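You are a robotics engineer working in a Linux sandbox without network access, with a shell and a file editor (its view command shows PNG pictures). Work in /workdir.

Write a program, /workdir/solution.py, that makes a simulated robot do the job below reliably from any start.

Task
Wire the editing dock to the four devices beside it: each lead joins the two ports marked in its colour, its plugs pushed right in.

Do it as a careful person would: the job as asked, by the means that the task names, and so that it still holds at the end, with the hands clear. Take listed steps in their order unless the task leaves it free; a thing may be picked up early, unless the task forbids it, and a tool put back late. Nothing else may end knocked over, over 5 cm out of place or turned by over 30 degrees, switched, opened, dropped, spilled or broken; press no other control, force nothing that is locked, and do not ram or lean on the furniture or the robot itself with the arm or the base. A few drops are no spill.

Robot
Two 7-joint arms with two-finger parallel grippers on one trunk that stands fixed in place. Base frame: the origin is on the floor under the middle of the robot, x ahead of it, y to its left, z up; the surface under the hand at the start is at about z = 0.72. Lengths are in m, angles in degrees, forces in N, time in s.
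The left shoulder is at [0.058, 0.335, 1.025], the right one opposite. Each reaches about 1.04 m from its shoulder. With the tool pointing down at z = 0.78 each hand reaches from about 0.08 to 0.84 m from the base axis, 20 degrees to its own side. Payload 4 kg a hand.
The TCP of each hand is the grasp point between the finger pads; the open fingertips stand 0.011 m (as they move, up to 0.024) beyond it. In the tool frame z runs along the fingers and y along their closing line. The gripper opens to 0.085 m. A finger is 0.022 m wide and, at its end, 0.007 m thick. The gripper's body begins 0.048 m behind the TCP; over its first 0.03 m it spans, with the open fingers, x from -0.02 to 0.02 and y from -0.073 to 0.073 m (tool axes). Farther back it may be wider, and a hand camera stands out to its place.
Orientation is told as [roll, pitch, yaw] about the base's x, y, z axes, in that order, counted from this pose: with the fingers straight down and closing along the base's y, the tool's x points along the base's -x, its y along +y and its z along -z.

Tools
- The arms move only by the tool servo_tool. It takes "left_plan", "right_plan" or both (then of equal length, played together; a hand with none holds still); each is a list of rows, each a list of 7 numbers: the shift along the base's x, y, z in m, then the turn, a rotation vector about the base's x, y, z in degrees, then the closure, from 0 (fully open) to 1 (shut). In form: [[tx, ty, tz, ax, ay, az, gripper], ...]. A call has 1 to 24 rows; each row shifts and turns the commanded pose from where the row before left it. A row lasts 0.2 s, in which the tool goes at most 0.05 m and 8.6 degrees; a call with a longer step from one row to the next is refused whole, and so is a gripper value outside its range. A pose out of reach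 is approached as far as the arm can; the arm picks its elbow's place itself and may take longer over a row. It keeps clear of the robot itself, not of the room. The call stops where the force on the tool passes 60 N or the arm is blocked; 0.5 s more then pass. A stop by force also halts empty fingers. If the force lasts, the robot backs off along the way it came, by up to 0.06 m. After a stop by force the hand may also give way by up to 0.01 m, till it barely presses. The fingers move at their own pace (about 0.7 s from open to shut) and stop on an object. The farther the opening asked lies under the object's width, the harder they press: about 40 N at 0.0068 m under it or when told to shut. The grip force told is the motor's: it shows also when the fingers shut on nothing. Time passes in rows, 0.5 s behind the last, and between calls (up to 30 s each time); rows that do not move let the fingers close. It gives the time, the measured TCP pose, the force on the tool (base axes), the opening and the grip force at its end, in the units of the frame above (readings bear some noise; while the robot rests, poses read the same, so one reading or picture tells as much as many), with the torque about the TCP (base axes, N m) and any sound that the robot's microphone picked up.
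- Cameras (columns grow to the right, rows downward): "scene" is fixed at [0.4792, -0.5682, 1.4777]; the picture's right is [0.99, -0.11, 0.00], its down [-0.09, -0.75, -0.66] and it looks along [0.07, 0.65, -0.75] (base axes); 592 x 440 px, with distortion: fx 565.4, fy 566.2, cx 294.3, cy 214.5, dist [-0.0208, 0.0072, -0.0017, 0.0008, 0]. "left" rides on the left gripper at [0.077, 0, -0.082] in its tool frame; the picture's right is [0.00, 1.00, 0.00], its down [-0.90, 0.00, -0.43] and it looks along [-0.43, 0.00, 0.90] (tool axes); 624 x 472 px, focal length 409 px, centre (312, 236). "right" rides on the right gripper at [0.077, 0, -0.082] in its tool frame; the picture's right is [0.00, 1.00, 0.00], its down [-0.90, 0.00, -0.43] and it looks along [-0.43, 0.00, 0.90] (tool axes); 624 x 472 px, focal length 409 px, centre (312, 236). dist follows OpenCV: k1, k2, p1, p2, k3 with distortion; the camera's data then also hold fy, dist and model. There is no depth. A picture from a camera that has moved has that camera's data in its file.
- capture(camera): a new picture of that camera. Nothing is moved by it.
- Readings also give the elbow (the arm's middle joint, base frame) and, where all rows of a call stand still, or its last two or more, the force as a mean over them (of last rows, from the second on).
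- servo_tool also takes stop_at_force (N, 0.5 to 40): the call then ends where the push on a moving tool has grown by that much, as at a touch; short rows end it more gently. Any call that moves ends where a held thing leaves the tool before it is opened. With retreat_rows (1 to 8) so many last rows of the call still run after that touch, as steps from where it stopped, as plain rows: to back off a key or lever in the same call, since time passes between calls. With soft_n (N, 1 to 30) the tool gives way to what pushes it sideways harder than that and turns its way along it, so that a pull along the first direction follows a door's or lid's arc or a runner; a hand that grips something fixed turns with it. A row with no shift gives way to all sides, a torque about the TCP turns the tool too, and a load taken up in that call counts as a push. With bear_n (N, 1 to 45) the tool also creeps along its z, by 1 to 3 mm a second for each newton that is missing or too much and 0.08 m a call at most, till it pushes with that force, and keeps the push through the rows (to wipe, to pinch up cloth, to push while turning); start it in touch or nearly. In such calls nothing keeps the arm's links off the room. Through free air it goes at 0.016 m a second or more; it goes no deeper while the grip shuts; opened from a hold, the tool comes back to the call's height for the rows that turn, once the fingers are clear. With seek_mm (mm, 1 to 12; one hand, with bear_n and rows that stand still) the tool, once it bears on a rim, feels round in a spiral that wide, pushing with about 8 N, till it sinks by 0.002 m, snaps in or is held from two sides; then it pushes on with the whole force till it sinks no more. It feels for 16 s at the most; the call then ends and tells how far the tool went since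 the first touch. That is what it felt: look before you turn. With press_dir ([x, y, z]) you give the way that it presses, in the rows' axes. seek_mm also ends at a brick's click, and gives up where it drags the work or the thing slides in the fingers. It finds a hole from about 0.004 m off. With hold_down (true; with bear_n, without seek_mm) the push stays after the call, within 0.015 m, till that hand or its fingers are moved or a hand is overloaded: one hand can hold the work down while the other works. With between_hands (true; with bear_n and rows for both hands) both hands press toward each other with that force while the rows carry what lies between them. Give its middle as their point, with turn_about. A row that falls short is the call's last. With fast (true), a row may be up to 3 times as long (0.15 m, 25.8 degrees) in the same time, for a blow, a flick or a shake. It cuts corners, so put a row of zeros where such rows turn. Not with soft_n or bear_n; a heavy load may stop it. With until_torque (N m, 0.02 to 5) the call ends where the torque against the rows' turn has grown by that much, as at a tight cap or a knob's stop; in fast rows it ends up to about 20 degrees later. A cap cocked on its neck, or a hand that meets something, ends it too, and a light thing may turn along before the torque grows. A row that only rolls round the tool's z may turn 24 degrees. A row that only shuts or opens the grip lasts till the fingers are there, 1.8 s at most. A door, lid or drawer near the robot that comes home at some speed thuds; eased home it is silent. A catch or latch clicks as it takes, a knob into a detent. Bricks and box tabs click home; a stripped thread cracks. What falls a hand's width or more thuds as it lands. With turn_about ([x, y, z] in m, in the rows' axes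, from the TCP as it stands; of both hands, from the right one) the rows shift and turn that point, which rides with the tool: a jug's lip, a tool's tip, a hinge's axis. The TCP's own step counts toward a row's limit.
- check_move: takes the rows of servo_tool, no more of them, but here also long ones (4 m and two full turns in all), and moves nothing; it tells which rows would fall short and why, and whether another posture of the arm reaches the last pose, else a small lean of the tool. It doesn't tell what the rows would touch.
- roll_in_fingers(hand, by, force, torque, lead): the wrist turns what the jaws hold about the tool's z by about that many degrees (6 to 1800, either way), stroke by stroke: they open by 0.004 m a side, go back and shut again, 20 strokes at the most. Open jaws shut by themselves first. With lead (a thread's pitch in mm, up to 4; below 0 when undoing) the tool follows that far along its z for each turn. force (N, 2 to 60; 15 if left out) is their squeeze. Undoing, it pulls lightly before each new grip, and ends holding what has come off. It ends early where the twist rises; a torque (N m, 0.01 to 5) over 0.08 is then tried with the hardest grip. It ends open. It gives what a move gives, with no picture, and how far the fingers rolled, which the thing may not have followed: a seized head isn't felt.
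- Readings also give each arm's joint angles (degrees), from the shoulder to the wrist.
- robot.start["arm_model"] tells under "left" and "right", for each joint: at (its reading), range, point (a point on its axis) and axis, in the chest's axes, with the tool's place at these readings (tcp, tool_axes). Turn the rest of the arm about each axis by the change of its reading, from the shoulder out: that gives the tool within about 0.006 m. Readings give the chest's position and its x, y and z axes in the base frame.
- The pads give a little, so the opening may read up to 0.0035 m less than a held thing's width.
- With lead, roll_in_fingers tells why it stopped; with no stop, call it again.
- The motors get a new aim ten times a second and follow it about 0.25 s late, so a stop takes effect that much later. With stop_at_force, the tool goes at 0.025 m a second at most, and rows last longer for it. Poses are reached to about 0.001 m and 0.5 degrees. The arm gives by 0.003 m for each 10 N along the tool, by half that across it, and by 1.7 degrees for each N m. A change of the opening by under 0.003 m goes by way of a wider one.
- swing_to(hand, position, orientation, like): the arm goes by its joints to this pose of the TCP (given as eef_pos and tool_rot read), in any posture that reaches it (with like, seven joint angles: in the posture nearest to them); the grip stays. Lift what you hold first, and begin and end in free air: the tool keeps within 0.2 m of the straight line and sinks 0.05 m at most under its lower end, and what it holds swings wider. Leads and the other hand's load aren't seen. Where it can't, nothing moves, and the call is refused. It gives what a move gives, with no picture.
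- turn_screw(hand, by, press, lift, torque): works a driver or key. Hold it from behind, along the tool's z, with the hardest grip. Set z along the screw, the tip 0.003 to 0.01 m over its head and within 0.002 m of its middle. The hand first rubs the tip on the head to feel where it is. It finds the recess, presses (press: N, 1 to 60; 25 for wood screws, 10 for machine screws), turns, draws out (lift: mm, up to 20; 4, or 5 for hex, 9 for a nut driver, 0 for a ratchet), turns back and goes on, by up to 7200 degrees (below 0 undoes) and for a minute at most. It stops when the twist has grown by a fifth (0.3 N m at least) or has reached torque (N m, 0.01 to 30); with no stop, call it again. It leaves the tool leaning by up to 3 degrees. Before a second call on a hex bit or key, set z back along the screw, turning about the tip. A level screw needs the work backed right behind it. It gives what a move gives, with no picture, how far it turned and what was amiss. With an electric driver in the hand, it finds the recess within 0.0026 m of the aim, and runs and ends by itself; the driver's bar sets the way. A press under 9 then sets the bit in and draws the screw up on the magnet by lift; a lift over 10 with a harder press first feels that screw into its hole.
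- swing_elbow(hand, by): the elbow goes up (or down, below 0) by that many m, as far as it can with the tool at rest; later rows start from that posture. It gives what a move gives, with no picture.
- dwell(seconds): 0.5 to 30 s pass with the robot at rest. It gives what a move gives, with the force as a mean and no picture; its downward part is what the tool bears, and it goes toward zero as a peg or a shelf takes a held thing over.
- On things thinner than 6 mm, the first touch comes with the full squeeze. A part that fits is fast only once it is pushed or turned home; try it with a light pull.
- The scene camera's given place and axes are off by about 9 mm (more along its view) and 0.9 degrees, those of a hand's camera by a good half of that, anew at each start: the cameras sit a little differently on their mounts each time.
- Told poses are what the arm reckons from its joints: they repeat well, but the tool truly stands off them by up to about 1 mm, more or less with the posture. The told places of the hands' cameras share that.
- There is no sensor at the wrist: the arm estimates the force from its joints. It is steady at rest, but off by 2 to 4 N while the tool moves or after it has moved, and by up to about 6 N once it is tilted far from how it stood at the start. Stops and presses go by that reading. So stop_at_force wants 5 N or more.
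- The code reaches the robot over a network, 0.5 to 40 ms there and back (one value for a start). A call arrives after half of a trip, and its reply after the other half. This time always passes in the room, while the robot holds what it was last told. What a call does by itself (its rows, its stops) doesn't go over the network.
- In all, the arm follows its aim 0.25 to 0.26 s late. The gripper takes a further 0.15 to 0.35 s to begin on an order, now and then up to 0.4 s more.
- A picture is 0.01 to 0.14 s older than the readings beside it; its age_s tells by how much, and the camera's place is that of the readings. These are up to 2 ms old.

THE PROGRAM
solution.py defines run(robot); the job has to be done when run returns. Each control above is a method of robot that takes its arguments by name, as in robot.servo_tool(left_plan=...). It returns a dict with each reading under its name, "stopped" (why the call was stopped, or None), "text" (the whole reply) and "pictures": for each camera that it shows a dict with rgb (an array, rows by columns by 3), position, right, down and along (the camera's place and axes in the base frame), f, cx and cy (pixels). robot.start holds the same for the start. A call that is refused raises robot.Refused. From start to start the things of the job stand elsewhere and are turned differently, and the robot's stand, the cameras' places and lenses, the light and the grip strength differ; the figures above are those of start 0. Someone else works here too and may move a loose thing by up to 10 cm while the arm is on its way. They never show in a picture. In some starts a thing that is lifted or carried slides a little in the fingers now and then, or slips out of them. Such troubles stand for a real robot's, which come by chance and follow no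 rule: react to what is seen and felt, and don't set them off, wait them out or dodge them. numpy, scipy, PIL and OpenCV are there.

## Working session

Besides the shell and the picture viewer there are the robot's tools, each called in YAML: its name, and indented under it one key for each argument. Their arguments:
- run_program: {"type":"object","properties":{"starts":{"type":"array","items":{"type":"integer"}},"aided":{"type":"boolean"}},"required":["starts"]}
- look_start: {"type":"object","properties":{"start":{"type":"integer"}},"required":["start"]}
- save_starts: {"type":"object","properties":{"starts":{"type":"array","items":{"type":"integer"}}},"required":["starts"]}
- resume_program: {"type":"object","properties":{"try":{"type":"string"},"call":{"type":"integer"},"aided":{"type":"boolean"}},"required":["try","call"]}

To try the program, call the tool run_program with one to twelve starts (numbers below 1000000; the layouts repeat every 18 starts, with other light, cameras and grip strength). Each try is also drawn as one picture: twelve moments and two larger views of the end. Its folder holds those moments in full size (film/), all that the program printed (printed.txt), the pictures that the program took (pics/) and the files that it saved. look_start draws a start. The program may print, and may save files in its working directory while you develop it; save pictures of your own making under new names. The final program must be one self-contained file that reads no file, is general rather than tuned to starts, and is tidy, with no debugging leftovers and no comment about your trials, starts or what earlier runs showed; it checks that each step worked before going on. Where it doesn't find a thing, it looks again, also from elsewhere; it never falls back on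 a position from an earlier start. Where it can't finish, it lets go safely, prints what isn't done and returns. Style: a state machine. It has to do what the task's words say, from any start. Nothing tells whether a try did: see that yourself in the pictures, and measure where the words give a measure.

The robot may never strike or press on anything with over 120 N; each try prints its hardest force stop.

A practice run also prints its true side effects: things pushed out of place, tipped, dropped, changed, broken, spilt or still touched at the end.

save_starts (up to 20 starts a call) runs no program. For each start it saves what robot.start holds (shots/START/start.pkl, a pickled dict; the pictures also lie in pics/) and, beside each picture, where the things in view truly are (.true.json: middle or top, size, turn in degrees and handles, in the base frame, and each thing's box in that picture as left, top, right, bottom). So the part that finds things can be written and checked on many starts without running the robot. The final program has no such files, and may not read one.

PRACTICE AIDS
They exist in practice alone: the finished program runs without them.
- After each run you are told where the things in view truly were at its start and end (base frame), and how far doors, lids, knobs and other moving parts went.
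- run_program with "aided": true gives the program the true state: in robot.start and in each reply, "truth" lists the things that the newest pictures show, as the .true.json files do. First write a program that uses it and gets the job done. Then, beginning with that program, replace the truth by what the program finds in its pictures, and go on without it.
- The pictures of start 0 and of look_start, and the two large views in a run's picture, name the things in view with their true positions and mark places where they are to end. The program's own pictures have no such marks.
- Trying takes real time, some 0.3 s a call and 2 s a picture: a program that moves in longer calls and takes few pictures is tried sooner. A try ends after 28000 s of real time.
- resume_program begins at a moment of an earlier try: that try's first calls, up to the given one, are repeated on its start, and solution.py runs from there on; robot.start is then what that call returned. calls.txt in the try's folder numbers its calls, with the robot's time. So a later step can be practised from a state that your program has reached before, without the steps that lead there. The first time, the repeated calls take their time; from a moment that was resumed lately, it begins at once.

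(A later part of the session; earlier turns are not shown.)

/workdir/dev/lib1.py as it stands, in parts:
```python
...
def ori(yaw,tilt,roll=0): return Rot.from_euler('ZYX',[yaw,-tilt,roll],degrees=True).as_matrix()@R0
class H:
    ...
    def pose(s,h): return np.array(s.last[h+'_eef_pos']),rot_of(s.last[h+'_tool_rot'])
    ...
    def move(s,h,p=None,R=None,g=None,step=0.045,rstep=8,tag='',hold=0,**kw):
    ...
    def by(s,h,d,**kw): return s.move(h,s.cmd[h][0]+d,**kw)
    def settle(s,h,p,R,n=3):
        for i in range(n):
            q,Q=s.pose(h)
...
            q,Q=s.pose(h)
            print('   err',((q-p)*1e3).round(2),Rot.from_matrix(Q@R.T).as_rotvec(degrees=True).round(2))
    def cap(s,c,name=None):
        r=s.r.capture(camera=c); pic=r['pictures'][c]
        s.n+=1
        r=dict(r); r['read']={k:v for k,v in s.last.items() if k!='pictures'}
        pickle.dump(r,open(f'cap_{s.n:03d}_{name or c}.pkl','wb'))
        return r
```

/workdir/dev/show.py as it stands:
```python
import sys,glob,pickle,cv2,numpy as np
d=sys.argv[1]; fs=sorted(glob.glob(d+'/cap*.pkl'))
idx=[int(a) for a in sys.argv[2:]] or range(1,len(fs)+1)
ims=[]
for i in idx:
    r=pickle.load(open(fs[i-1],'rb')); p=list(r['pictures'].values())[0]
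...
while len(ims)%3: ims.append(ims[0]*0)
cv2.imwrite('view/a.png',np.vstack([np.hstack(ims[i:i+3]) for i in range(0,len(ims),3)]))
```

View /workdir/view/a.png

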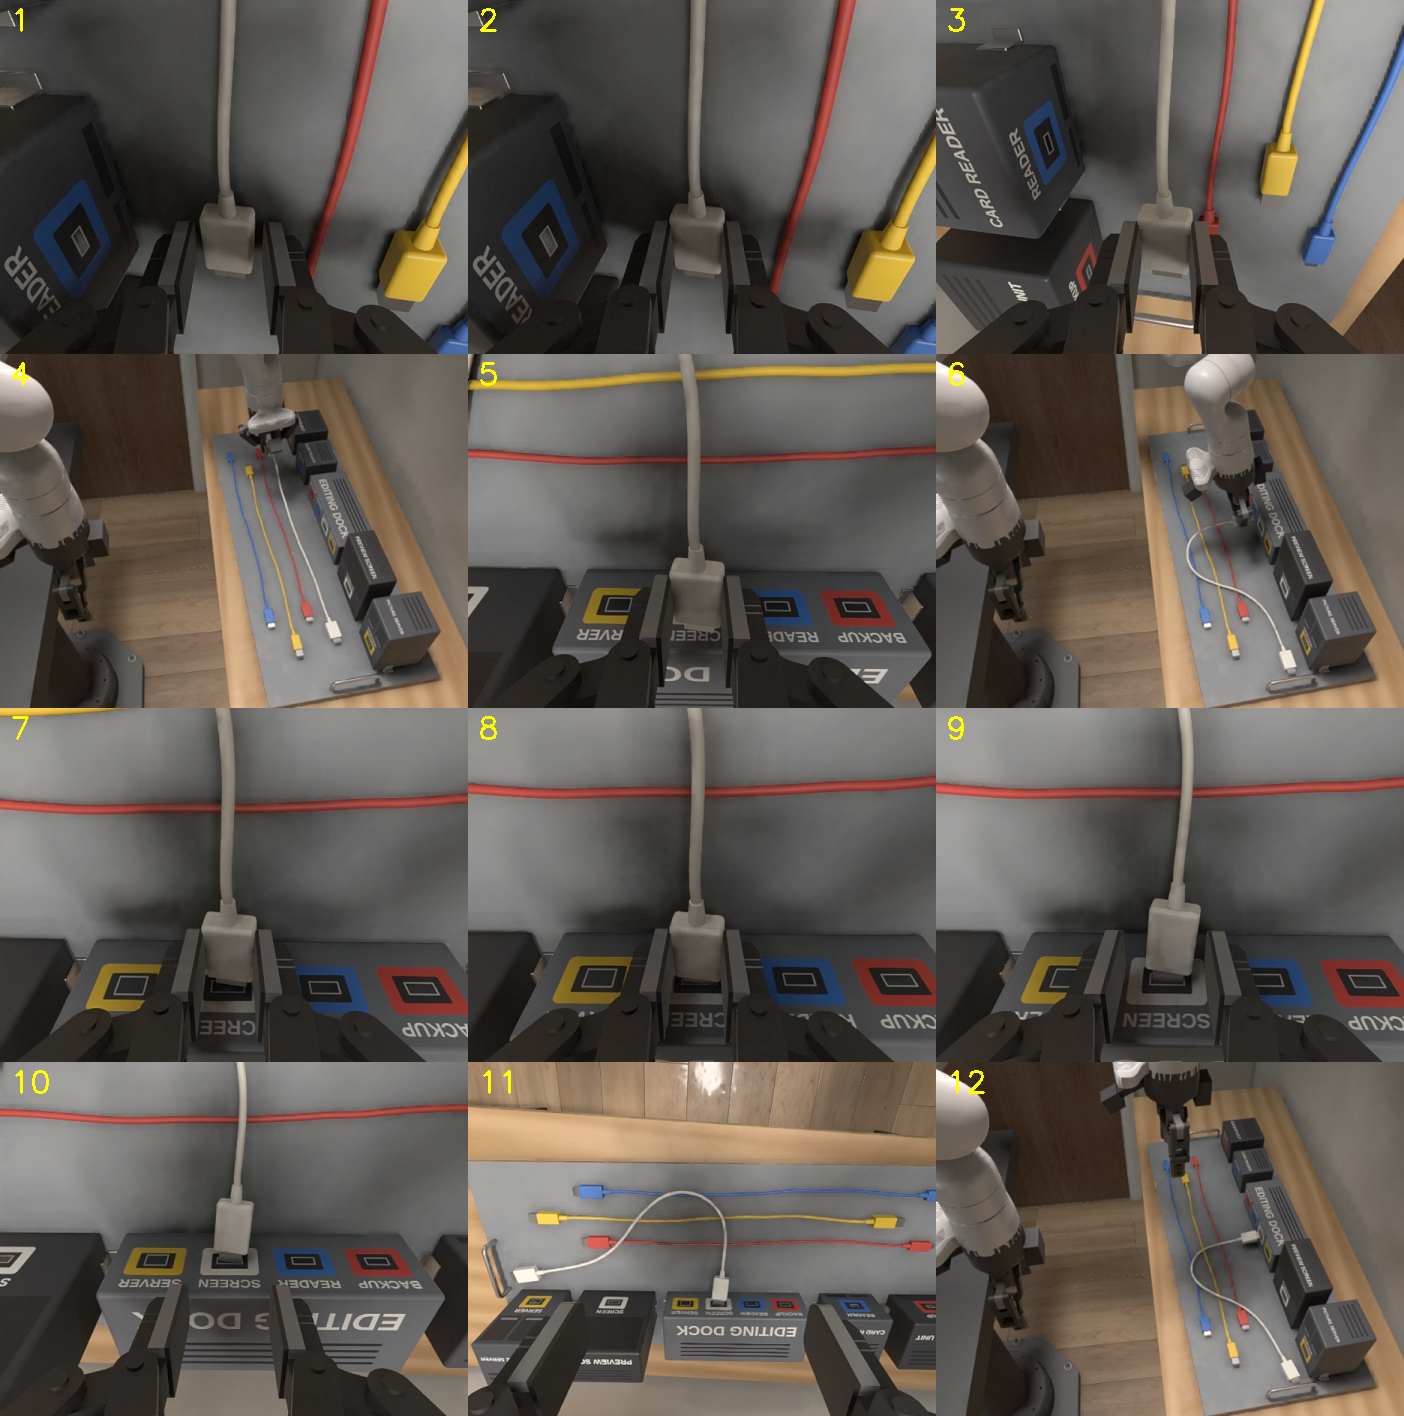

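```bash
cd /workdir; cat dev/lib1.py > solution.py; cat >> solution.py <<'E'
DIM={17:(.030,.0095,.010,.017),14:(.028,.006,.009,.014),21:(.032,.009,.011,.021),15:(.028,.013,.013,.015)}
def run(robot):
    h=H(robot)
    yaw=3.12; a=np.radians(yaw)
    ex=np.array([np.cos(a),np.sin(a),0]); ey=np.array([-ex[1],ex[0],0]); ez=np.array([0,0,1.]); c=np.array([.684,.03,0.731])+0.0392*ex
    def P(d,y,z): return c-d*ex+y*ey+[0,0,z]
    def loc(p): q=np.array(p)-c; return np.array([-q@ex,q@ey,q[2]])
    def park(hand): h.move(hand,P(0.44,0.25 if hand=='left' else -0.25,0.2),ori(yaw,0))
    def truth():
        T=h.cap('scene')['truth']
        print(' | '.join('%s%d %s %.0f/%s'%(t['name'][0],t['size'][0]*1000,(loc(t['centre'])*1e3).round().astype(int),(t['yaw']+90-yaw+180)%360-180,t['tilt']) for t in T if 'plug' in t['name']))
        return T
    def one(hand,col,side,py0,path,roll=0):
        T=truth()
        t=max([t for t in T if t['name']==col+' plug'],key=lambda t:side*t['centre'][1])
        body,tip,hh,w=DIM[round(t['size'][0]*1000)]
        py=t['yaw']+90; u=np.array([np.cos(np.radians(py)),np.sin(np.radians(py)),0])
        front=np.array(t['centre'])+u*(t['size'][2]/2-tip); front[2]=0.731+hh/2
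        tilt=12
        R=ori(py,tilt,roll)
        pad=front-u*0.017; pad[2]=0.731+0.0008+0.011*np.sin(np.radians(tilt))
        tcp=pad+ez*0.0215*abs(np.sin(np.radians(roll)))-R[:,2]*0.0235
        h.move(hand,tcp-R[:,2]*0.12,R,g=1-(w+0.009)/0.085)
        h.move(hand,tcp-R[:,2]*0.02,R)
        h.move(hand,tcp,R,step=0.007,tag='near')
        if roll:
            R=ori(py,tilt); s=-ex*0.016; front=front+s
            h.move(hand,pad+s-R[:,2]*0.0235,R,step=0.004,tag='drag')
        h.move(hand,g=1.0,hold=3,tag='shut')
        p,Q=h.pose(hand); off=Q.T@(front-p); Rp=ori(py,tilt).T@ori(py,0); off[1]=0
        h.by(hand,[0,0,0.035],step=0.02)
        for d,y,z,hd in path:
            R=ori(yaw+hd,tilt); h.move(hand,P(d,y,z)-R@off,R,step=0.025,rstep=6); h.cap('scene')
        port=P(0,py0-(0.0005 if hand=='left' else 0.001),0.032)
        R2=ori(yaw,0)@Rp.T
        def at(d,z=0): return port-ex*(tip+d)+ez*z-R2@off
        h.move(hand,at(0.02,0.02),R2,step=0.02,rstep=6); h.cap(hand)
        h.move(hand,at(0.004),R2,step=0.01)
        h.settle(hand,at(0.004),R2,1)
        h.by(hand,ex*0.003)
        for i in range(24):
            L=h.by(hand,ex*0.001,hold=2); F=np.array(L[hand+'_wrist_force'])
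            print('  %.1f/%.1f'%((h.pose(hand)[0]-at(0))@ex*1e3,F@ex),*[l for l in L['text'].split('\n') if 'sound' in l or 'click' in l],end='')
            if F@ex<-13: break
        print(); h.cap(hand)
        h.move(hand,h.pose(hand)[0],tag='relax')
        h.move(hand,g=1-(w+0.009)/0.085,hold=2)
        h.by(hand,-R2[:,2]*0.06); h.cap(hand)
        h.by(hand,[-0.05,0,0.08])
        park(hand)
    park('left'); park('right')
    one('left','white',1,-.0235,[(0.13,0.15,0.06,45),(0.08,0.0,0.06,0)],roll=-10)
    one('right','red',-1,.0705,[(0.19,-0.175,0.04,-100),(0.30,-0.11,0.04,-100),(0.22,0.03,0.10,-30)])
    one('left','yellow',1,-.0705,[(0.22,0.175,0.04,100),(0.34,0.11,0.04,100),(0.22,-0.03,0.10,30)])
    one('right','blue',-1,.0235,[(0.25,-0.175,0.04,-100),(0.34,-0.13,0.04,-100),(0.22,-0.0,0.10,-30)])
    truth()
    h.move('left',P(0.2,0.0,0.33),ori(yaw,0),g=0); h.cap('left')
E
```

```text
(no output)
```

run_program:
  starts: [0]
  aided: true

```text
start 0: the program ran to its end; ended at 192 s after 169 calls; force stops 0; side effects: none; picture: runs/007_start0/film.png
truly, at the start (base frame, m): red lead middle [0.64, 0.059, 0.733]; red plug middle [0.652, -0.162, 0.736], turned -177.0 degrees; red plug middle [0.628, 0.277, 0.735], turned 3.0 degrees; blue lead middle [0.568, 0.055, 0.733]; blue plug middle [0.58, -0.165, 0.736], turned -177.0 degrees; blue plug middle [0.556, 0.273, 0.735], turned 3.0 degrees; white lead middle [0.679, 0.0, 0.734]; white plug middle [0.667, 0.218, 0.736], turned 3.0 degrees; white plug middle [0.691, -0.219, 0.736], turned -177.0 degrees; yellow lead middle [0.607, -0.004, 0.734]; yellow plug middle [0.595, 0.218, 0.737], turned 3.0 degrees; yellow plug middle [0.62, -0.226, 0.737], turned -177.0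 degrees; dock board middle [0.684, 0.03, 0.788], turned -87.0 degrees
truly, at the end (base frame, m): red lead middle [0.578, 0.16, 0.741]; red plug middle [0.704, 0.101, 0.763], turned -85.0 degrees; red plug middle [0.657, 0.293, 0.736], turned -59.0 degrees; blue lead middle [0.558, 0.054, 0.733]; blue plug middle [0.51, -0.156, 0.726], turned 157.0 degrees; blue plug middle [0.557, 0.271, 0.735], turned 3.0 degrees; white lead middle [0.616, 0.042, 0.762]; white plug middle [0.708, 0.008, 0.763], turned -87.0 degrees; white plug middle [0.657, 0.015, 0.743], turned 145.0 degrees; yellow lead middle [0.542, -0.055, 0.734]; yellow plug middle [0.681, -0.022, 0.738], turned -109.0 degrees; yellow plug middle [0.58, -0.218, 0.737], turned -140.0 degrees; dock board middle [0.684, 0.03, 0.788], turned -87.0 degrees
]
r17 [  82 -190    5] -89/90 | r14 [ 82 249   4] 88/90 | b17 [ 154 -190    5] -90/90 | b14 [154 250   4] 90/90 | w21 [ 16 -23  32] -0/90 | w21 [  46 -245    5] -75/90 | y15 [118 193   6] 90/90 | y15 [ 117 -252    6] -90/90
near r [ 0.652  -0.1542  0.7575] dev [0.5 0.9 0.4] [-0.1 -0.2  0. ] F [0.9, 1.8, 1.7] w 0.0264 0.4 None []
shut r [ 0.6527 -0.1542  0.759 ] dev [1.2 0.9 1.9] [-0.1 -0.4 -0. ] F [1.0, 1.1, 4.3] w 0.0171 40.0 None []
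   err [ 0.08 -0.06 -0.23] [ 0.01 -0.1   0.08]
  -0.2/-0.3  0.3/-1.8  0.9/-1.8  1.4/-2.9  1.8/-5.0  1.9/-6.2  2.7/-6.1  3.3/-7.7  3.6/-9.4  4.0/-11.2  4.6/-12.8  5.8/-12.6  6.6/-11.4  7.6/-12.6  8.1/-12.0  8.2/-14.6
relax r [0.695  0.1016 0.7855] dev [-0.3 -0.1 -0.3] [-0.   0.2 -0.2] F [-3.8, -1.2, 1.6] w 0.0171 40.1 None []
r17 [15 71 33] -0/87 | r14 [ 39 268   4] 63/90 | b17 [ 154 -190    5] -90/90 | b14 [154 250   4] 90/90 | w21 [ 16 -23  32] -0/90 | w21 [  85 -206    7] -22/83 | y15 [118 193   6] 89/90 | y15 [ 117 -252    6] -90/90
near l [0.5968 0.2093 0.7598] dev [1.5 0.7 2.7] [ 0.  -0.3  0.1] F [-0.2, 0.1, 3.4] w 0.0237 0.0 None []
shut l [0.5976 0.2102 0.7601] dev [2.3 1.6 3. ] [-0.   0.   0.1] F [1.8, 0.5, 4.2] w 0.0153 39.9 None []
   err [0.23 0.3  0.9 ] [ 0.01 -0.1  -0.22]
  0.1/-0.2  0.5/-2.8  0.5/-4.1  0.5/-4.9  0.6/-5.3  0.8/-6.6  0.9/-7.6  1.2/-8.9  1.3/-11.7  1.4/-13.1
relax l [ 0.6947 -0.0395  0.7833] dev [-0.4  1.9 -0.7] [-0.   0.  -0.1] F [-1.8, -1.4, -2.8] w 0.0147 39.8 None []
r17 [15 70 32] 2/88 | r14 [ 52 264   5] 28/90 | b17 [ 154 -190    5] -89/90 | b14 [154 250   4] 90/90 | w21 [ 16 -23  32] -0/90 | w21 [  86 -208    7] -19/84 | y15 [ 33 -67   6] -25/90 | y15 [  87 -268    6] -62/90
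near r [ 0.5814 -0.157   0.7596] dev [1.9 2.1 2.5] [ 0.  -0.3 -0. ] F [-0.6, 1.6, 4.4] w 0.0261 0.2 None []
shut r [ 0.5808 -0.1579  0.7594] dev [1.3 1.2 2.3] [ 0.1 -0.2 -0.4] F [0.5, 1.2, 4.5] w 0.0168 40.1 None []
   err [ 0.9  -0.01  0.24] [ 0.01 -0.1   0.18]
  0.4/0.9  1.3/-0.2  2.9/1.6  3.9/1.6  4.8/0.6  5.7/1.1  6.8/0.2  7.9/0.7  8.8/-0.0  9.8/-0.1  10.8/-0.1  11.8/0.2  12.6/0.1  13.8/0.2  14.9/0.9  15.9/0.8  16.9/1.0  17.4/-1.1  17.5/-2.2  17.5/-3.6  17.6/-6.8  17.7/-8.4  17.7/-10.2  17.8/-12.4
relax r [0.7069 0.0546 0.7863] dev [-0.2  0.1 -0.1] [-0.3  0.3 -0.2] F [-5.9, -1.9, 1.4] w 0.0024 35.1 None []
r17 [15 70 32] 2/90 | r14 [ 52 264   5] 28/90 | b17 [ 223 -176   -5] -116/85 | b14 [153 248   4] 90/90 | w21 [ 16 -23  32] -0/91 | w21 [ 67 -14  12] -128/90 | y15 [ 45 -52   7] -22/89 | y15 [ 157 -242    6] -53/90
```

```bash
cd /workdir; d=$(ls -d runs/* | tail -1); head -12 $d/printed.txt; ls $d | grep cap | tr '\n' ' '
```

```text
r17 [  82 -190    5] -90/90 | r14 [ 82 250   4] 90/90 | b17 [ 154 -189    5] -90/90 | b14 [154 250   4] 90/90 | w21 [ 46 189   5] 90/90 | w21 [  46 -249    5] -90/90 | y15 [118 193   6] 90/90 | y15 [ 117 -252    6] -90/90
near l [0.6629 0.2129 0.761 ] dev [-0.3  0.4  0.5] [ 0.2 -0.1 -0. ] F [1.6, 0.7, 2.0] w 0.0297 0.0 None []
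drag l [0.6504 0.2124 0.758 ] dev [-0.9  0.6  0.9] [-0.1 -0.2 -0. ] F [0.6, -0.9, 0.6] w 0.0297 0.0 None []
shut l [0.6504 0.2123 0.7582] dev [-0.9  0.5  1.1] [ 0.  -0.2 -0. ] F [1.0, -0.3, 3.0] w 0.0213 39.3 None []
   err [-0.31 -0.2   0.3 ] [ 0.3  -0.08 -0.16]
  0.5/1.6  1.2/2.2  1.9/0.9  2.3/-0.1  3.3/-1.0  3.7/-2.0  3.7/-2.2  4.2/-3.0  4.7/-5.2  5.3/-8.1  5.5/-8.9  6.2/-9.6  8.2/-7.8  9.9/-7.3  10.0/-7.3  10.4/-9.0  10.4/-10.2  10.4/-12.5  10.5/-14.0
relax l [0.7044 0.0071 0.7845] dev [-0.3  0.2 -0.3] [-0.1 -0.  -0. ] F [-0.9, -0.6, -1.1] w 0.0207 39.9 None []
r17 [  82 -190    5] -89/90 | r14 [ 82 249   4] 88/90 | b17 [ 154 -190    5] -90/90 | b14 [154 250   4] 90/90 | w21 [ 16 -23  32] -0/90 | w21 [  46 -245    5] -75/90 | y15 [118 193   6] 90/90 | y15 [ 117 -252    6] -90/90
near r [ 0.652  -0.1542  0.7575] dev [0.5 0.9 0.4] [-0.1 -0.2  0. ] F [0.9, 1.8, 1.7] w 0.0264 0.4 None []
shut r [ 0.6527 -0.1542  0.759 ] dev [1.2 0.9 1.9] [-0.1 -0.4 -0. ] F [1.0, 1.1, 4.3] w 0.0171 40.0 None []
   err [ 0.08 -0.06 -0.23] [ 0.01 -0.1   0.08]
  -0.2/-0.3  0.3/-1.8  0.9/-1.8  1.4/-2.9  1.8/-5.0  1.9/-6.2  2.7/-6.1  3.3/-7.7  3.6/-9.4  4.0/-11.2  4.6/-12.8  5.8/-12.6  6.6/-11.4  7.6/-12.6  8.1/-12.0  8.2/-14.6
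cap_001_scene.pkl cap_002_scene.pkl cap_003_scene.pkl cap_004_left.pkl cap_005_left.pkl cap_006_left.pkl cap_007_scene.pkl cap_008_scene.pkl cap_009_scene.pkl cap_010_scene.pkl cap_011_right.pkl cap_012_right.pkl cap_013_right.pkl cap_014_scene.pkl cap_015_scene.pkl cap_016_scene.pkl cap_017_scene.pkl cap_018_left.pkl cap_019_left.pkl cap_020_left.pkl cap_021_scene.pkl cap_022_scene.pkl cap_023_scene.pkl cap_024_scene.pkl cap_025_right.pkl cap_026_right.pkl cap_027_right.pkl cap_028_scene.pkl cap_029_left.pkl 
```

```bash
cd /workdir; python3 dev/show.py runs/007_start0 7 8 9 10 14 15 16 17 21 22 23 24 28 29 6
```

```text
(no output)
```

View /workdir/view/a.png

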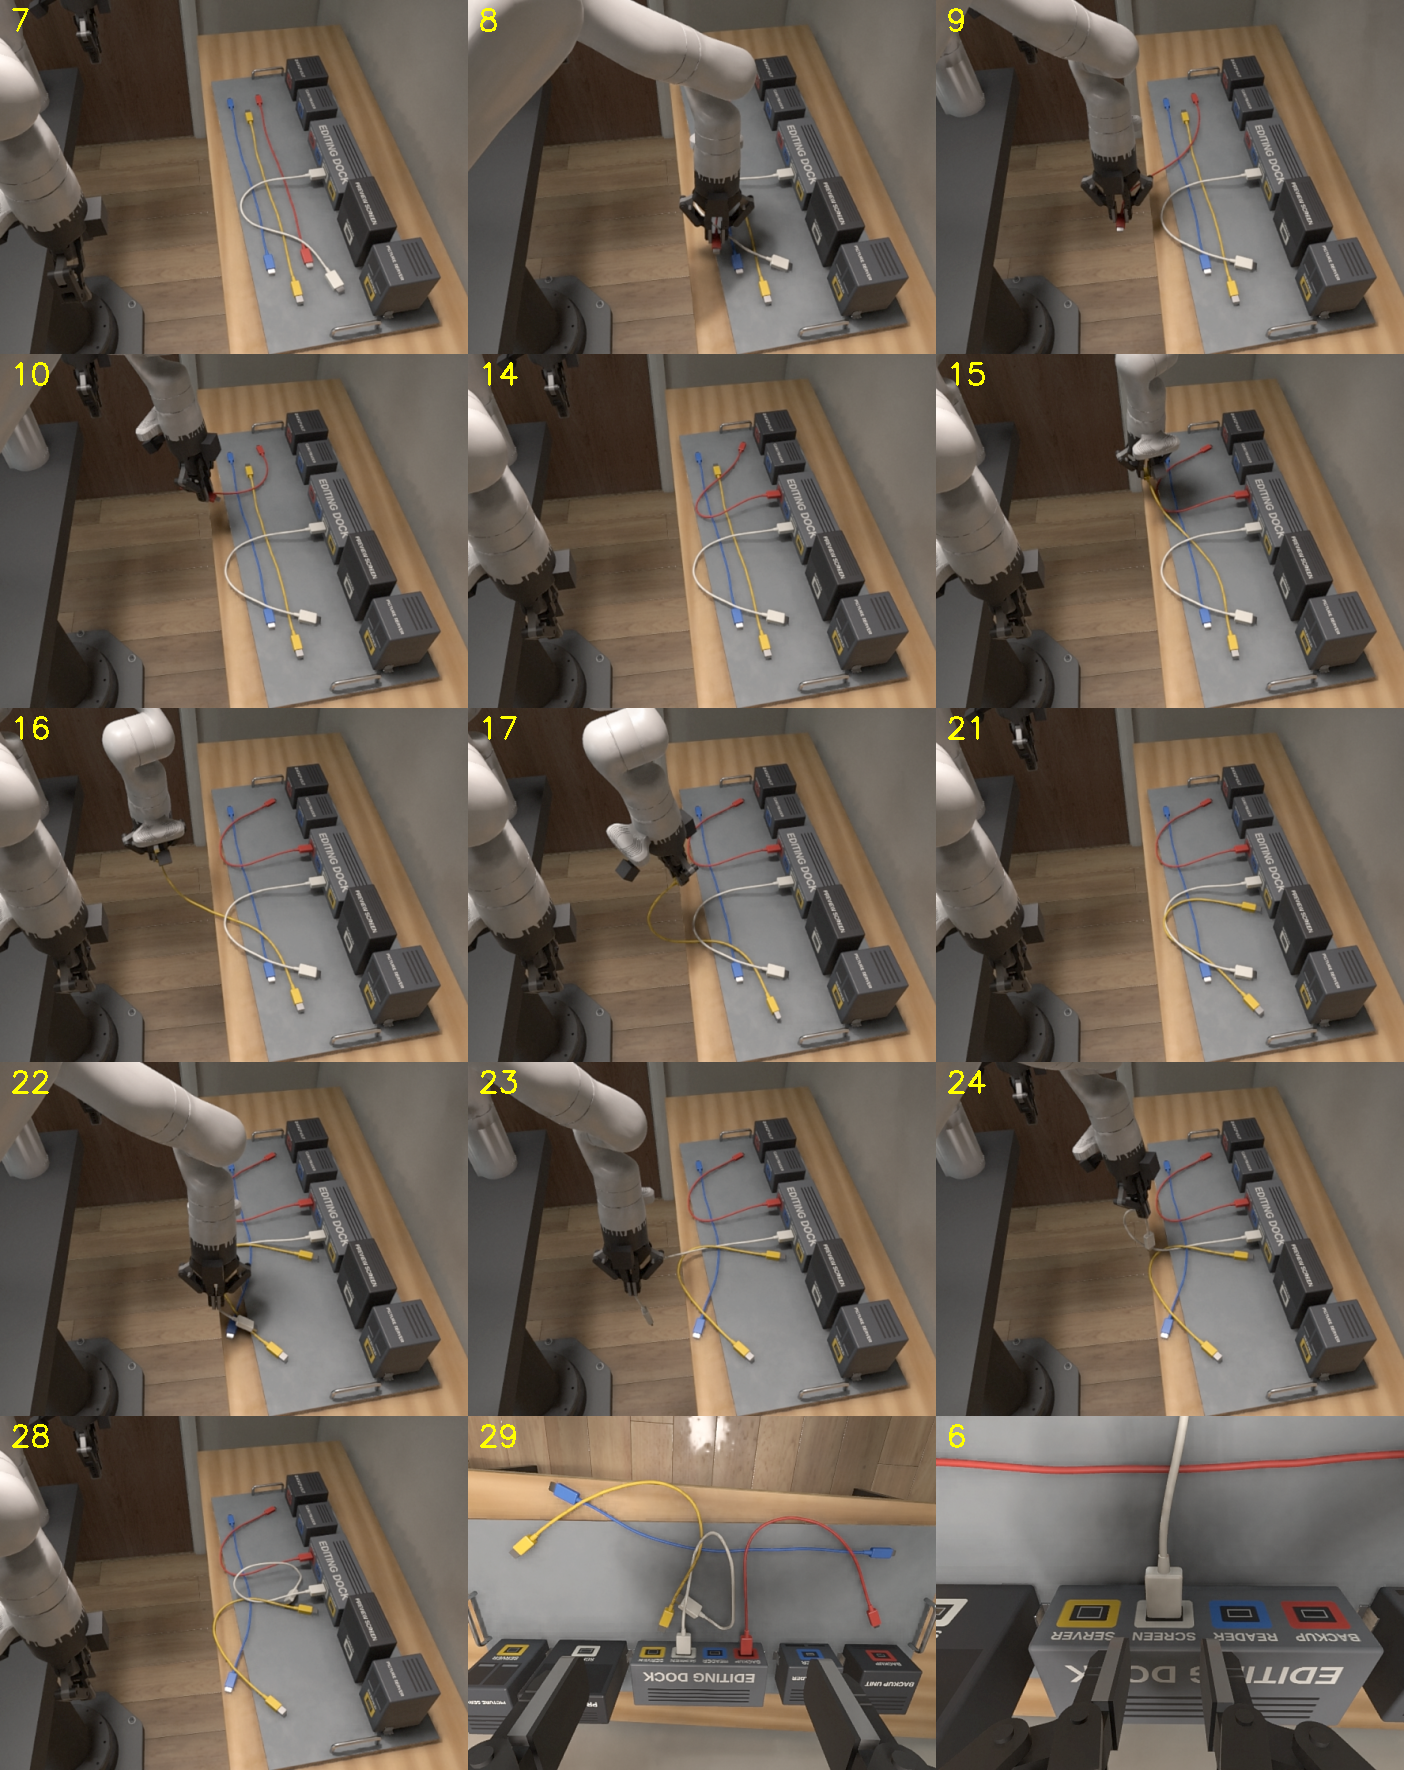

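```bash
cd /workdir && ls && ls runs dev && cat dev/lib1.py && cat dev/ba.py
```

```text
dev
pics
runs
shots
solution.py
start0
view
dev:
ba.py
cal0_left.pkl
cal0_right.pkl
lib0.py
lib1.py
sheet.py
show.py
t1.py
t2.py
t3.py

runs:
002_start1
003_start0
004_start0
005_start0
006_start0
007_start0
import numpy as np, pickle, json
from scipy.spatial.transform import Rotation as Rot
np.set_printoptions(precision=4,suppress=True,linewidth=160)
R0=np.diag([-1.,1.,-1.])
def rot_of(rpy): return Rot.from_euler('xyz',rpy,degrees=True).as_matrix()@R0
def ori(yaw,tilt,roll=0): return Rot.from_euler('ZYX',[yaw,-tilt,roll],degrees=True).as_matrix()@R0
class H:
    def __init__(s,robot):
        s.r=robot; s.last=robot.start; s.g={'left':0.,'right':0.}; s.n=0
        s.cmd={h:s.pose(h) for h in s.g}
    def pose(s,h): return np.array(s.last[h+'_eef_pos']),rot_of(s.last[h+'_tool_rot'])
    def log(s,h,tag=''):
        L=s.last; p,R=s.pose(h)
        extra=[l for l in L['text'].split('\n') if not l.startswith(('stops so','stopped','time','left_','right_','chest','left j','right j'))]
        if tag: print(tag,h[0],p,'dev',((p-s.cmd[h][0])*1e3).round(1),Rot.from_matrix(R@s.cmd[h][1].T).as_rotvec(degrees=True).round(1),'F',L[h+'_wrist_force'],'w',L[h+'_grip_width'],L[h+'_grasp_force'],L['stopped'],extra)
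    def move(s,h,p=None,R=None,g=None,step=0.045,rstep=8,tag='',hold=0,**kw):
        p0,Ra=s.cmd[h]
        if R is None: R=Ra
        if p is None: p=p0
        if g is not None: s.g[h]=g
        d=np.array(p)-p0; rv=Rot.from_matrix(R@Ra.T).as_rotvec(degrees=True)
        n=int(max(1,np.ceil(np.linalg.norm(d)/step),np.ceil(np.linalg.norm(rv)/rstep)))
        rows=[[*map(float,d/n),*map(float,rv/n),s.g[h]]]*n+[[0,0,0,0,0,0,s.g[h]]]*hold
        while rows:
            s.last=s.r.servo_tool(**{h+'_plan':rows[:24]},**kw); rows=rows[24:]
        s.cmd[h]=(np.array(p,float),R)
        s.log(h,tag)
        if s.last['stopped']: s.cmd[h]=s.pose(h)
        return s.last
    def by(s,h,d,**kw): return s.move(h,s.cmd[h][0]+d,**kw)
    def settle(s,h,p,R,n=3):
        for i in range(n):
            q,Q=s.pose(h)
            s.move(h,s.cmd[h][0]+0.8*(p-q),Rot.from_rotvec(0.8*Rot.from_matrix(R@Q.T).as_rotvec()).as_matrix()@s.cmd[h][1],tag='')
            q,Q=s.pose(h)
            print('   err',((q-p)*1e3).round(2),Rot.from_matrix(Q@R.T).as_rotvec(degrees=True).round(2))
    def cap(s,c,name=None):
        r=s.r.capture(camera=c); pic=r['pictures'][c]
        s.n+=1
        r=dict(r); r['read']={k:v for k,v in s.last.items() if k!='pictures'}
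        pickle.dump(r,open(f'cap_{s.n:03d}_{name or c}.pkl','wb'))
        return r
import sys; sys.path.insert(0,'dev')
from lib0 import *
import glob,cv2
from scipy.ndimage import map_coordinates, gaussian_filter1d
from scipy.optimize import least_squares
np.set_printoptions(precision=4,suppress=True,linewidth=160)
def load(f):
    r=pickle.load(open(f,'rb')); c=list(r['pictures'])[0]; p=r['pictures'][c]
    R=np.array([p['right'],p['down'],p['along']]).T; u,_,vt=np.linalg.svd(R); R=u@vt
    return dict(cam=c,rgb=p['rgb'],R=R,t=np.array(p['position']),f=p['f'],c=np.array([p['cx'],p['cy']]),read=r.get('read'),truth=r.get('truth'))
def proj(v,X,m):
    R=v['R']@Rot.from_rotvec(m[3:6]).as_matrix(); t=v['t']+v['R']@m[:3]
    q=(X-t)@R
    return q[:,:2]/q[:,2:]*v['f']*(1+(m[6] if len(m)>6 else 0))+v['c']-0.5
def chan(rgb,col):
    r,g,b=[rgb[...,i].astype(np.float32) for i in range(3)]
    return {'red':r-0.5*(g+b)*0.6,'blue':b-0.6*r,'yellow':0.5*(r+g)-0.5*b,'white':(r+g+b)/3}[col]
def find_edges(img,p,n,rad,sign=-1):
    s=np.arange(-rad,rad+0.01,0.5)
    t=np.stack([-n[:,1],n[:,0]],1)
    pr=0
    for o in (-1,0,1):
        q=p[:,None]+s[None,:,None]*n[:,None]+o*t[:,None]
        pr=pr+map_coordinates(img,[q[...,1],q[...,0]],order=1,mode='nearest')/3
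    g=sign*gaussian_filter1d(pr,1.4,axis=1,order=1)*2
    k=np.clip(g.argmax(1),1,len(s)-2); i=np.arange(len(p))
    a,b,c=g[i,k-1],g[i,k],g[i,k+1]
    d=s[k]+0.5*np.clip(0.5*(a-c)/(a-2*b+c-1e-9),-1,1)
    return p+d[:,None]*n,b
def rect(w,h,n=5,fr=0.7):
    u=np.linspace(-fr,fr,n); o=np.ones(n)
    P=np.concatenate([np.c_[o*w,u*h],np.c_[-o*w,u*h],np.c_[u*w,o*h],np.c_[u*w,-o*h]])/2
    N=np.concatenate([np.c_[o,0*o],np.c_[-o,0*o],np.c_[0*o,o],np.c_[0*o,-o]])
    return P,N
PORTS=[('red',.27),('blue',.15),('red',.06),('blue',.02),('white',-.02),('yellow',-.06),('white',-.15),('yellow',-.27)]
def ringpts(c,yaw,dims):
    ey=np.array([-np.sin(yaw),np.cos(yaw),0]); ez=np.array([0,0,1.])
    P1,N1=rect(*dims[:2]); P2,N2=rect(*dims[2:4])
    P=np.r_[P1,P2]; N=np.r_[N1,-N2]
    return c+P@np.array([ey,ez]),N@np.array([ey,ez])
def normals(v,X,N,m,T=None):
    if T is None:
        T=np.cross(N,np.cross(N[0],N[10]))
    p=proj(v,X,m); t=proj(v,X+1e-3*T,m)-p; t/=np.linalg.norm(t,axis=1)[:,None]
    n=np.stack([-t[:,1],t[:,0]],1); n*=np.sign(((proj(v,X+1e-3*N,m)-p)*n).sum(1))[:,None]
    return p,n
if __name__=='__main__':
  fs=sorted(glob.glob('runs/004_start0/cap*.pkl'))
  for hand,idx in (('left',list(range(0,20))+[23,24,28]),('right',list(range(34,44))+list(range(45,54)))):
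    V=[load(fs[i]) for i in idx]
    yaw=np.radians(3.); ex=np.array([np.cos(yaw),np.sin(yaw),0]); ey=np.array([-ex[1],ex[0],0]); c0=np.array([.684,.03,.731])
    C=np.array([c0+0.05*ex+y*ey+[0,0,.03] for _,y in PORTS]); dims=np.array([.032,.029,.020,.016]); m=np.zeros(7); bias=0
    for it in range(6):
        obs=[]
        for vi,v in enumerate(V):
            for k,(col,_) in enumerate(PORTS):
                X,N=ringpts(C[k],yaw,dims); p,n=normals(v,X,N,m)
                if p.min()<12 or p[:,0].max()>610 or p[:,1].max()>460: continue
                if ((p[:,1]>315)&((p[:,0]<175)|(p[:,0]>440))).any(): continue
                if ((X-v['t'])@v['R'][:,2]).min()<0.05: continue
                img=chan(v['rgb'],col)
                if it<2:
                    best=None
                    r=30 if it==0 else 12
                    dd=np.array([(a,b) for a in range(-r,r+1) for b in range(-r,r+1)])
                    f=lambda q: map_coordinates(img,[q[...,1],q[...,0]],order=1,mode='nearest')
                    sc=np.minimum(f(p[None]+dd[:,None]-2.5*n)-f(p[None]+dd[:,None]+2.5*n),30).mean(1)
                    p=p+dd[sc.argmax()]
                q,st=find_edges(img,p,n,4 if it<3 else 2.5)
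                ok=st>max(2,0.3*np.median(st))
                obs.append((vi,k,q,n,ok))
        def res(x,det=False):
            m=x[:7]; yaw=x[7]; dims=x[8:12]; C=x[13:].reshape(8,3); out=[]
            for vi,k,q,n,ok in obs:
                X,_=ringpts(C[k],yaw,dims)
                out.append((((proj(V[vi],X,m)-q)*n).sum(1)+x[12])[ok])
            if det: return out
            return np.concatenate(out+[(C-Cprev).ravel()*1,[m[6]*3000]])
        Cprev=C.copy()
        s=least_squares(res,np.r_[m,yaw,dims,bias,C.ravel()],loss='soft_l1',f_scale=0.5,x_scale=np.r_[np.ones(12)*1e-3,1,np.ones(24)*1e-3])
        x=s.x; m=x[:7]; yaw=x[7]; dims=x[8:12]; bias=x[12]; C=x[13:].reshape(8,3)
        print(hand,it,len(obs),'rms',np.sqrt(np.mean(s.fun**2)),np.median(abs(s.fun)))
    print('mount mm',m[:3]*1e3,'deg',np.degrees(m[3:6]),m[6],'yaw',np.degrees(yaw),'dims',dims*1e3,'bias',bias)
    ex=np.array([np.cos(yaw),np.sin(yaw),0]); ey=np.array([-ex[1],ex[0],0])
    print(np.c_[(C-c0)@ex,(C-c0)@ey,C[:,2]-c0[2]]*1e3)
    d=res(x,True)
    print([(idx[o[0]]+1,o[1],round(float(np.sqrt(np.mean(r**2))),2)) for o,r in zip(obs,d)])
    for v in V[:6]:
        Rt=rot_of(v['read'][hand+'_tool_rot']); print((v['t']-v['read'][hand+'_eef_pos'])@Rt*1e3, np.degrees(Rot.from_matrix(Rt.T@v['R']).as_euler('ZXY')))
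    pickle.dump(dict(m=m,yaw=yaw,C=C,dims=dims),open(f'dev/cal0_{hand}.pkl','wb'))
```

```bash
cd /workdir && cat runs/007_start0/solution.py | sed -n 60,260p; cat dev/show.py; cat shots/0/pics/*scene*.true.json | head -80
```

```text
        front=np.array(t['centre'])+u*(t['size'][2]/2-tip); front[2]=0.731+hh/2
        tilt=12
        R=ori(py,tilt,roll)
        pad=front-u*0.017; pad[2]=0.731+0.0008+0.011*np.sin(np.radians(tilt))
        tcp=pad+ez*0.0215*abs(np.sin(np.radians(roll)))-R[:,2]*0.0235
        h.move(hand,tcp-R[:,2]*0.12,R,g=1-(w+0.009)/0.085)
        h.move(hand,tcp-R[:,2]*0.02,R)
        h.move(hand,tcp,R,step=0.007,tag='near')
        if roll:
            R=ori(py,tilt); s=-ex*0.016; front=front+s
            h.move(hand,pad+s-R[:,2]*0.0235,R,step=0.004,tag='drag')
        h.move(hand,g=1.0,hold=3,tag='shut')
        p,Q=h.pose(hand); off=Q.T@(front-p); Rp=ori(py,tilt).T@ori(py,0); off[1]=0
        h.by(hand,[0,0,0.035],step=0.02)
        for d,y,z,hd in path:
            R=ori(yaw+hd,tilt); h.move(hand,P(d,y,z)-R@off,R,step=0.025,rstep=6); h.cap('scene')
        port=P(0,py0-(0.0005 if hand=='left' else 0.001),0.032)
        R2=ori(yaw,0)@Rp.T
        def at(d,z=0): return port-ex*(tip+d)+ez*z-R2@off
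        h.move(hand,at(0.02,0.02),R2,step=0.02,rstep=6); h.cap(hand)
        h.move(hand,at(0.004),R2,step=0.01)
        h.settle(hand,at(0.004),R2,1)
        h.by(hand,ex*0.003)
        for i in range(24):
            L=h.by(hand,ex*0.001,hold=2); F=np.array(L[hand+'_wrist_force'])
            print('  %.1f/%.1f'%((h.pose(hand)[0]-at(0))@ex*1e3,F@ex),*[l for l in L['text'].split('\n') if 'sound' in l or 'click' in l],end='')
            if F@ex<-13: break
        print(); h.cap(hand)
        h.move(hand,h.pose(hand)[0],tag='relax')
        h.move(hand,g=1-(w+0.009)/0.085,hold=2)
        h.by(hand,-R2[:,2]*0.06); h.cap(hand)
        h.by(hand,[-0.05,0,0.08])
        park(hand)
    park('left'); park('right')
    one('left','white',1,-.0235,[(0.13,0.15,0.06,45),(0.08,0.0,0.06,0)],roll=-10)
    one('right','red',-1,.0705,[(0.19,-0.175,0.04,-100),(0.30,-0.11,0.04,-100),(0.22,0.03,0.10,-30)])
    one('left','yellow',1,-.0705,[(0.22,0.175,0.04,100),(0.34,0.11,0.04,100),(0.22,-0.03,0.10,30)])
    one('right','blue',-1,.0235,[(0.25,-0.175,0.04,-100),(0.34,-0.13,0.04,-100),(0.22,-0.0,0.10,-30)])
    truth()
    h.move('left',P(0.2,0.0,0.33),ori(yaw,0),g=0); h.cap('left')
import sys,glob,pickle,cv2,numpy as np
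d=sys.argv[1]; fs=sorted(glob.glob(d+'/cap*.pkl'))
idx=[int(a) for a in sys.argv[2:]] or range(1,len(fs)+1)
ims=[]
for i in idx:
    r=pickle.load(open(fs[i-1],'rb')); p=list(r['pictures'].values())[0]
    im=cv2.resize(p["rgb"][:,:,::-1],(468,354),interpolation=cv2.INTER_AREA); im=np.clip((im/255.)**0.75*255,0,255).astype('uint8'); cv2.putText(im,str(i),(10,30),0,1,(0,255,255),2); ims.append(im)
while len(ims)%3: ims.append(ims[0]*0)
cv2.imwrite('view/a.png',np.vstack([np.hstack(ims[i:i+3]) for i in range(0,len(ims),3)]))
{"time_s": 0.0, "things": [{"name": "red lead", "centre": [0.64, 0.059, 0.733], "corners": [[0.651, -0.139, 0.736], [0.651, -0.139, 0.736], [0.629, 0.256, 0.735], [0.629, 0.256, 0.735]], "top_z": 0.736, "box": [329, 131, 384, 304]}, {"name": "red plug", "centre": [0.652, -0.162, 0.736], "size": [0.017, 0.01, 0.049], "yaw": -177.0, "tilt": 90, "foot_top_z": [0.731, 0.741], "box": [380, 303, 396, 334]}, {"name": "red plug", "centre": [0.628, 0.277, 0.735], "size": [0.014, 0.009, 0.044], "yaw": 3.0, "tilt": 90, "foot_top_z": [0.731, 0.74], "box": [323, 117, 332, 133]}, {"name": "blue lead", "centre": [0.568, 0.055, 0.733], "corners": [[0.579, -0.143, 0.736], [0.579, -0.143, 0.736], [0.557, 0.252, 0.735], [0.557, 0.252, 0.735]], "top_z": 0.736, "box": [304, 193, 337, 312]}, {"name": "blue plug", "centre": [0.58, -0.165, 0.736], "size": [0.017, 0.01, 0.049], "yaw": -177.0, "tilt": 90, "foot_top_z": [0.731, 0.741], "box": [333, 311, 348, 341]}, {"name": "blue plug", "centre": [0.556, 0.273, 0.735], "size": [0.014, 0.009, 0.044], "yaw": 3.0, "tilt": 90, "foot_top_z": [0.731, 0.74]}, {"name": "white lead", "centre": [0.679, 0.0, 0.734], "corners": [[0.69, -0.195, 0.736], [0.69, -0.195, 0.736], [0.669, 0.194, 0.736], [0.669, 0.194, 0.736]], "top_z": 0.736, "box":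 [355, 151, 419, 334]}, {"name": "white plug", "centre": [0.667, 0.218, 0.736], "size": [0.021, 0.011, 0.051], "yaw": 3.0, "tilt": 90, "foot_top_z": [0.731, 0.742], "box": [346, 133, 360, 153]}, {"name": "white plug", "centre": [0.691, -0.219, 0.736], "size": [0.021, 0.011, 0.051], "yaw": -177.0, "tilt": 90, "foot_top_z": [0.731, 0.742], "box": [413, 333, 434, 368]}, {"name": "yellow lead", "centre": [0.607, -0.004, 0.734], "corners": [[0.618, -0.203, 0.737], [0.618, -0.203, 0.737], [0.597, 0.194, 0.737], [0.597, 0.194, 0.737]], "top_z": 0.737, "box": [326, 200, 371, 344]}, {"name": "yellow plug", "centre": [0.595, 0.218, 0.737], "size": [0.015, 0.013, 0.051], "yaw": 3.0, "tilt": 90, "foot_top_z": [0.731, 0.744]}, {"name": "yellow plug", "centre": [0.62, -0.226, 0.737], "size": [0.015, 0.013, 0.051], "yaw": -177.0, "tilt": 90, "foot_top_z": [0.731, 0.744], "box": [367, 344, 384, 379]}, {"name": "dock board", "centre": [0.684, 0.03, 0.788], "size": [0.7, 0.3, 0.136], "yaw": -87.0, "tilt": 0, "foot_top_z": [0.72, 0.856], "box": [295, 69, 558, 443]}]}
```

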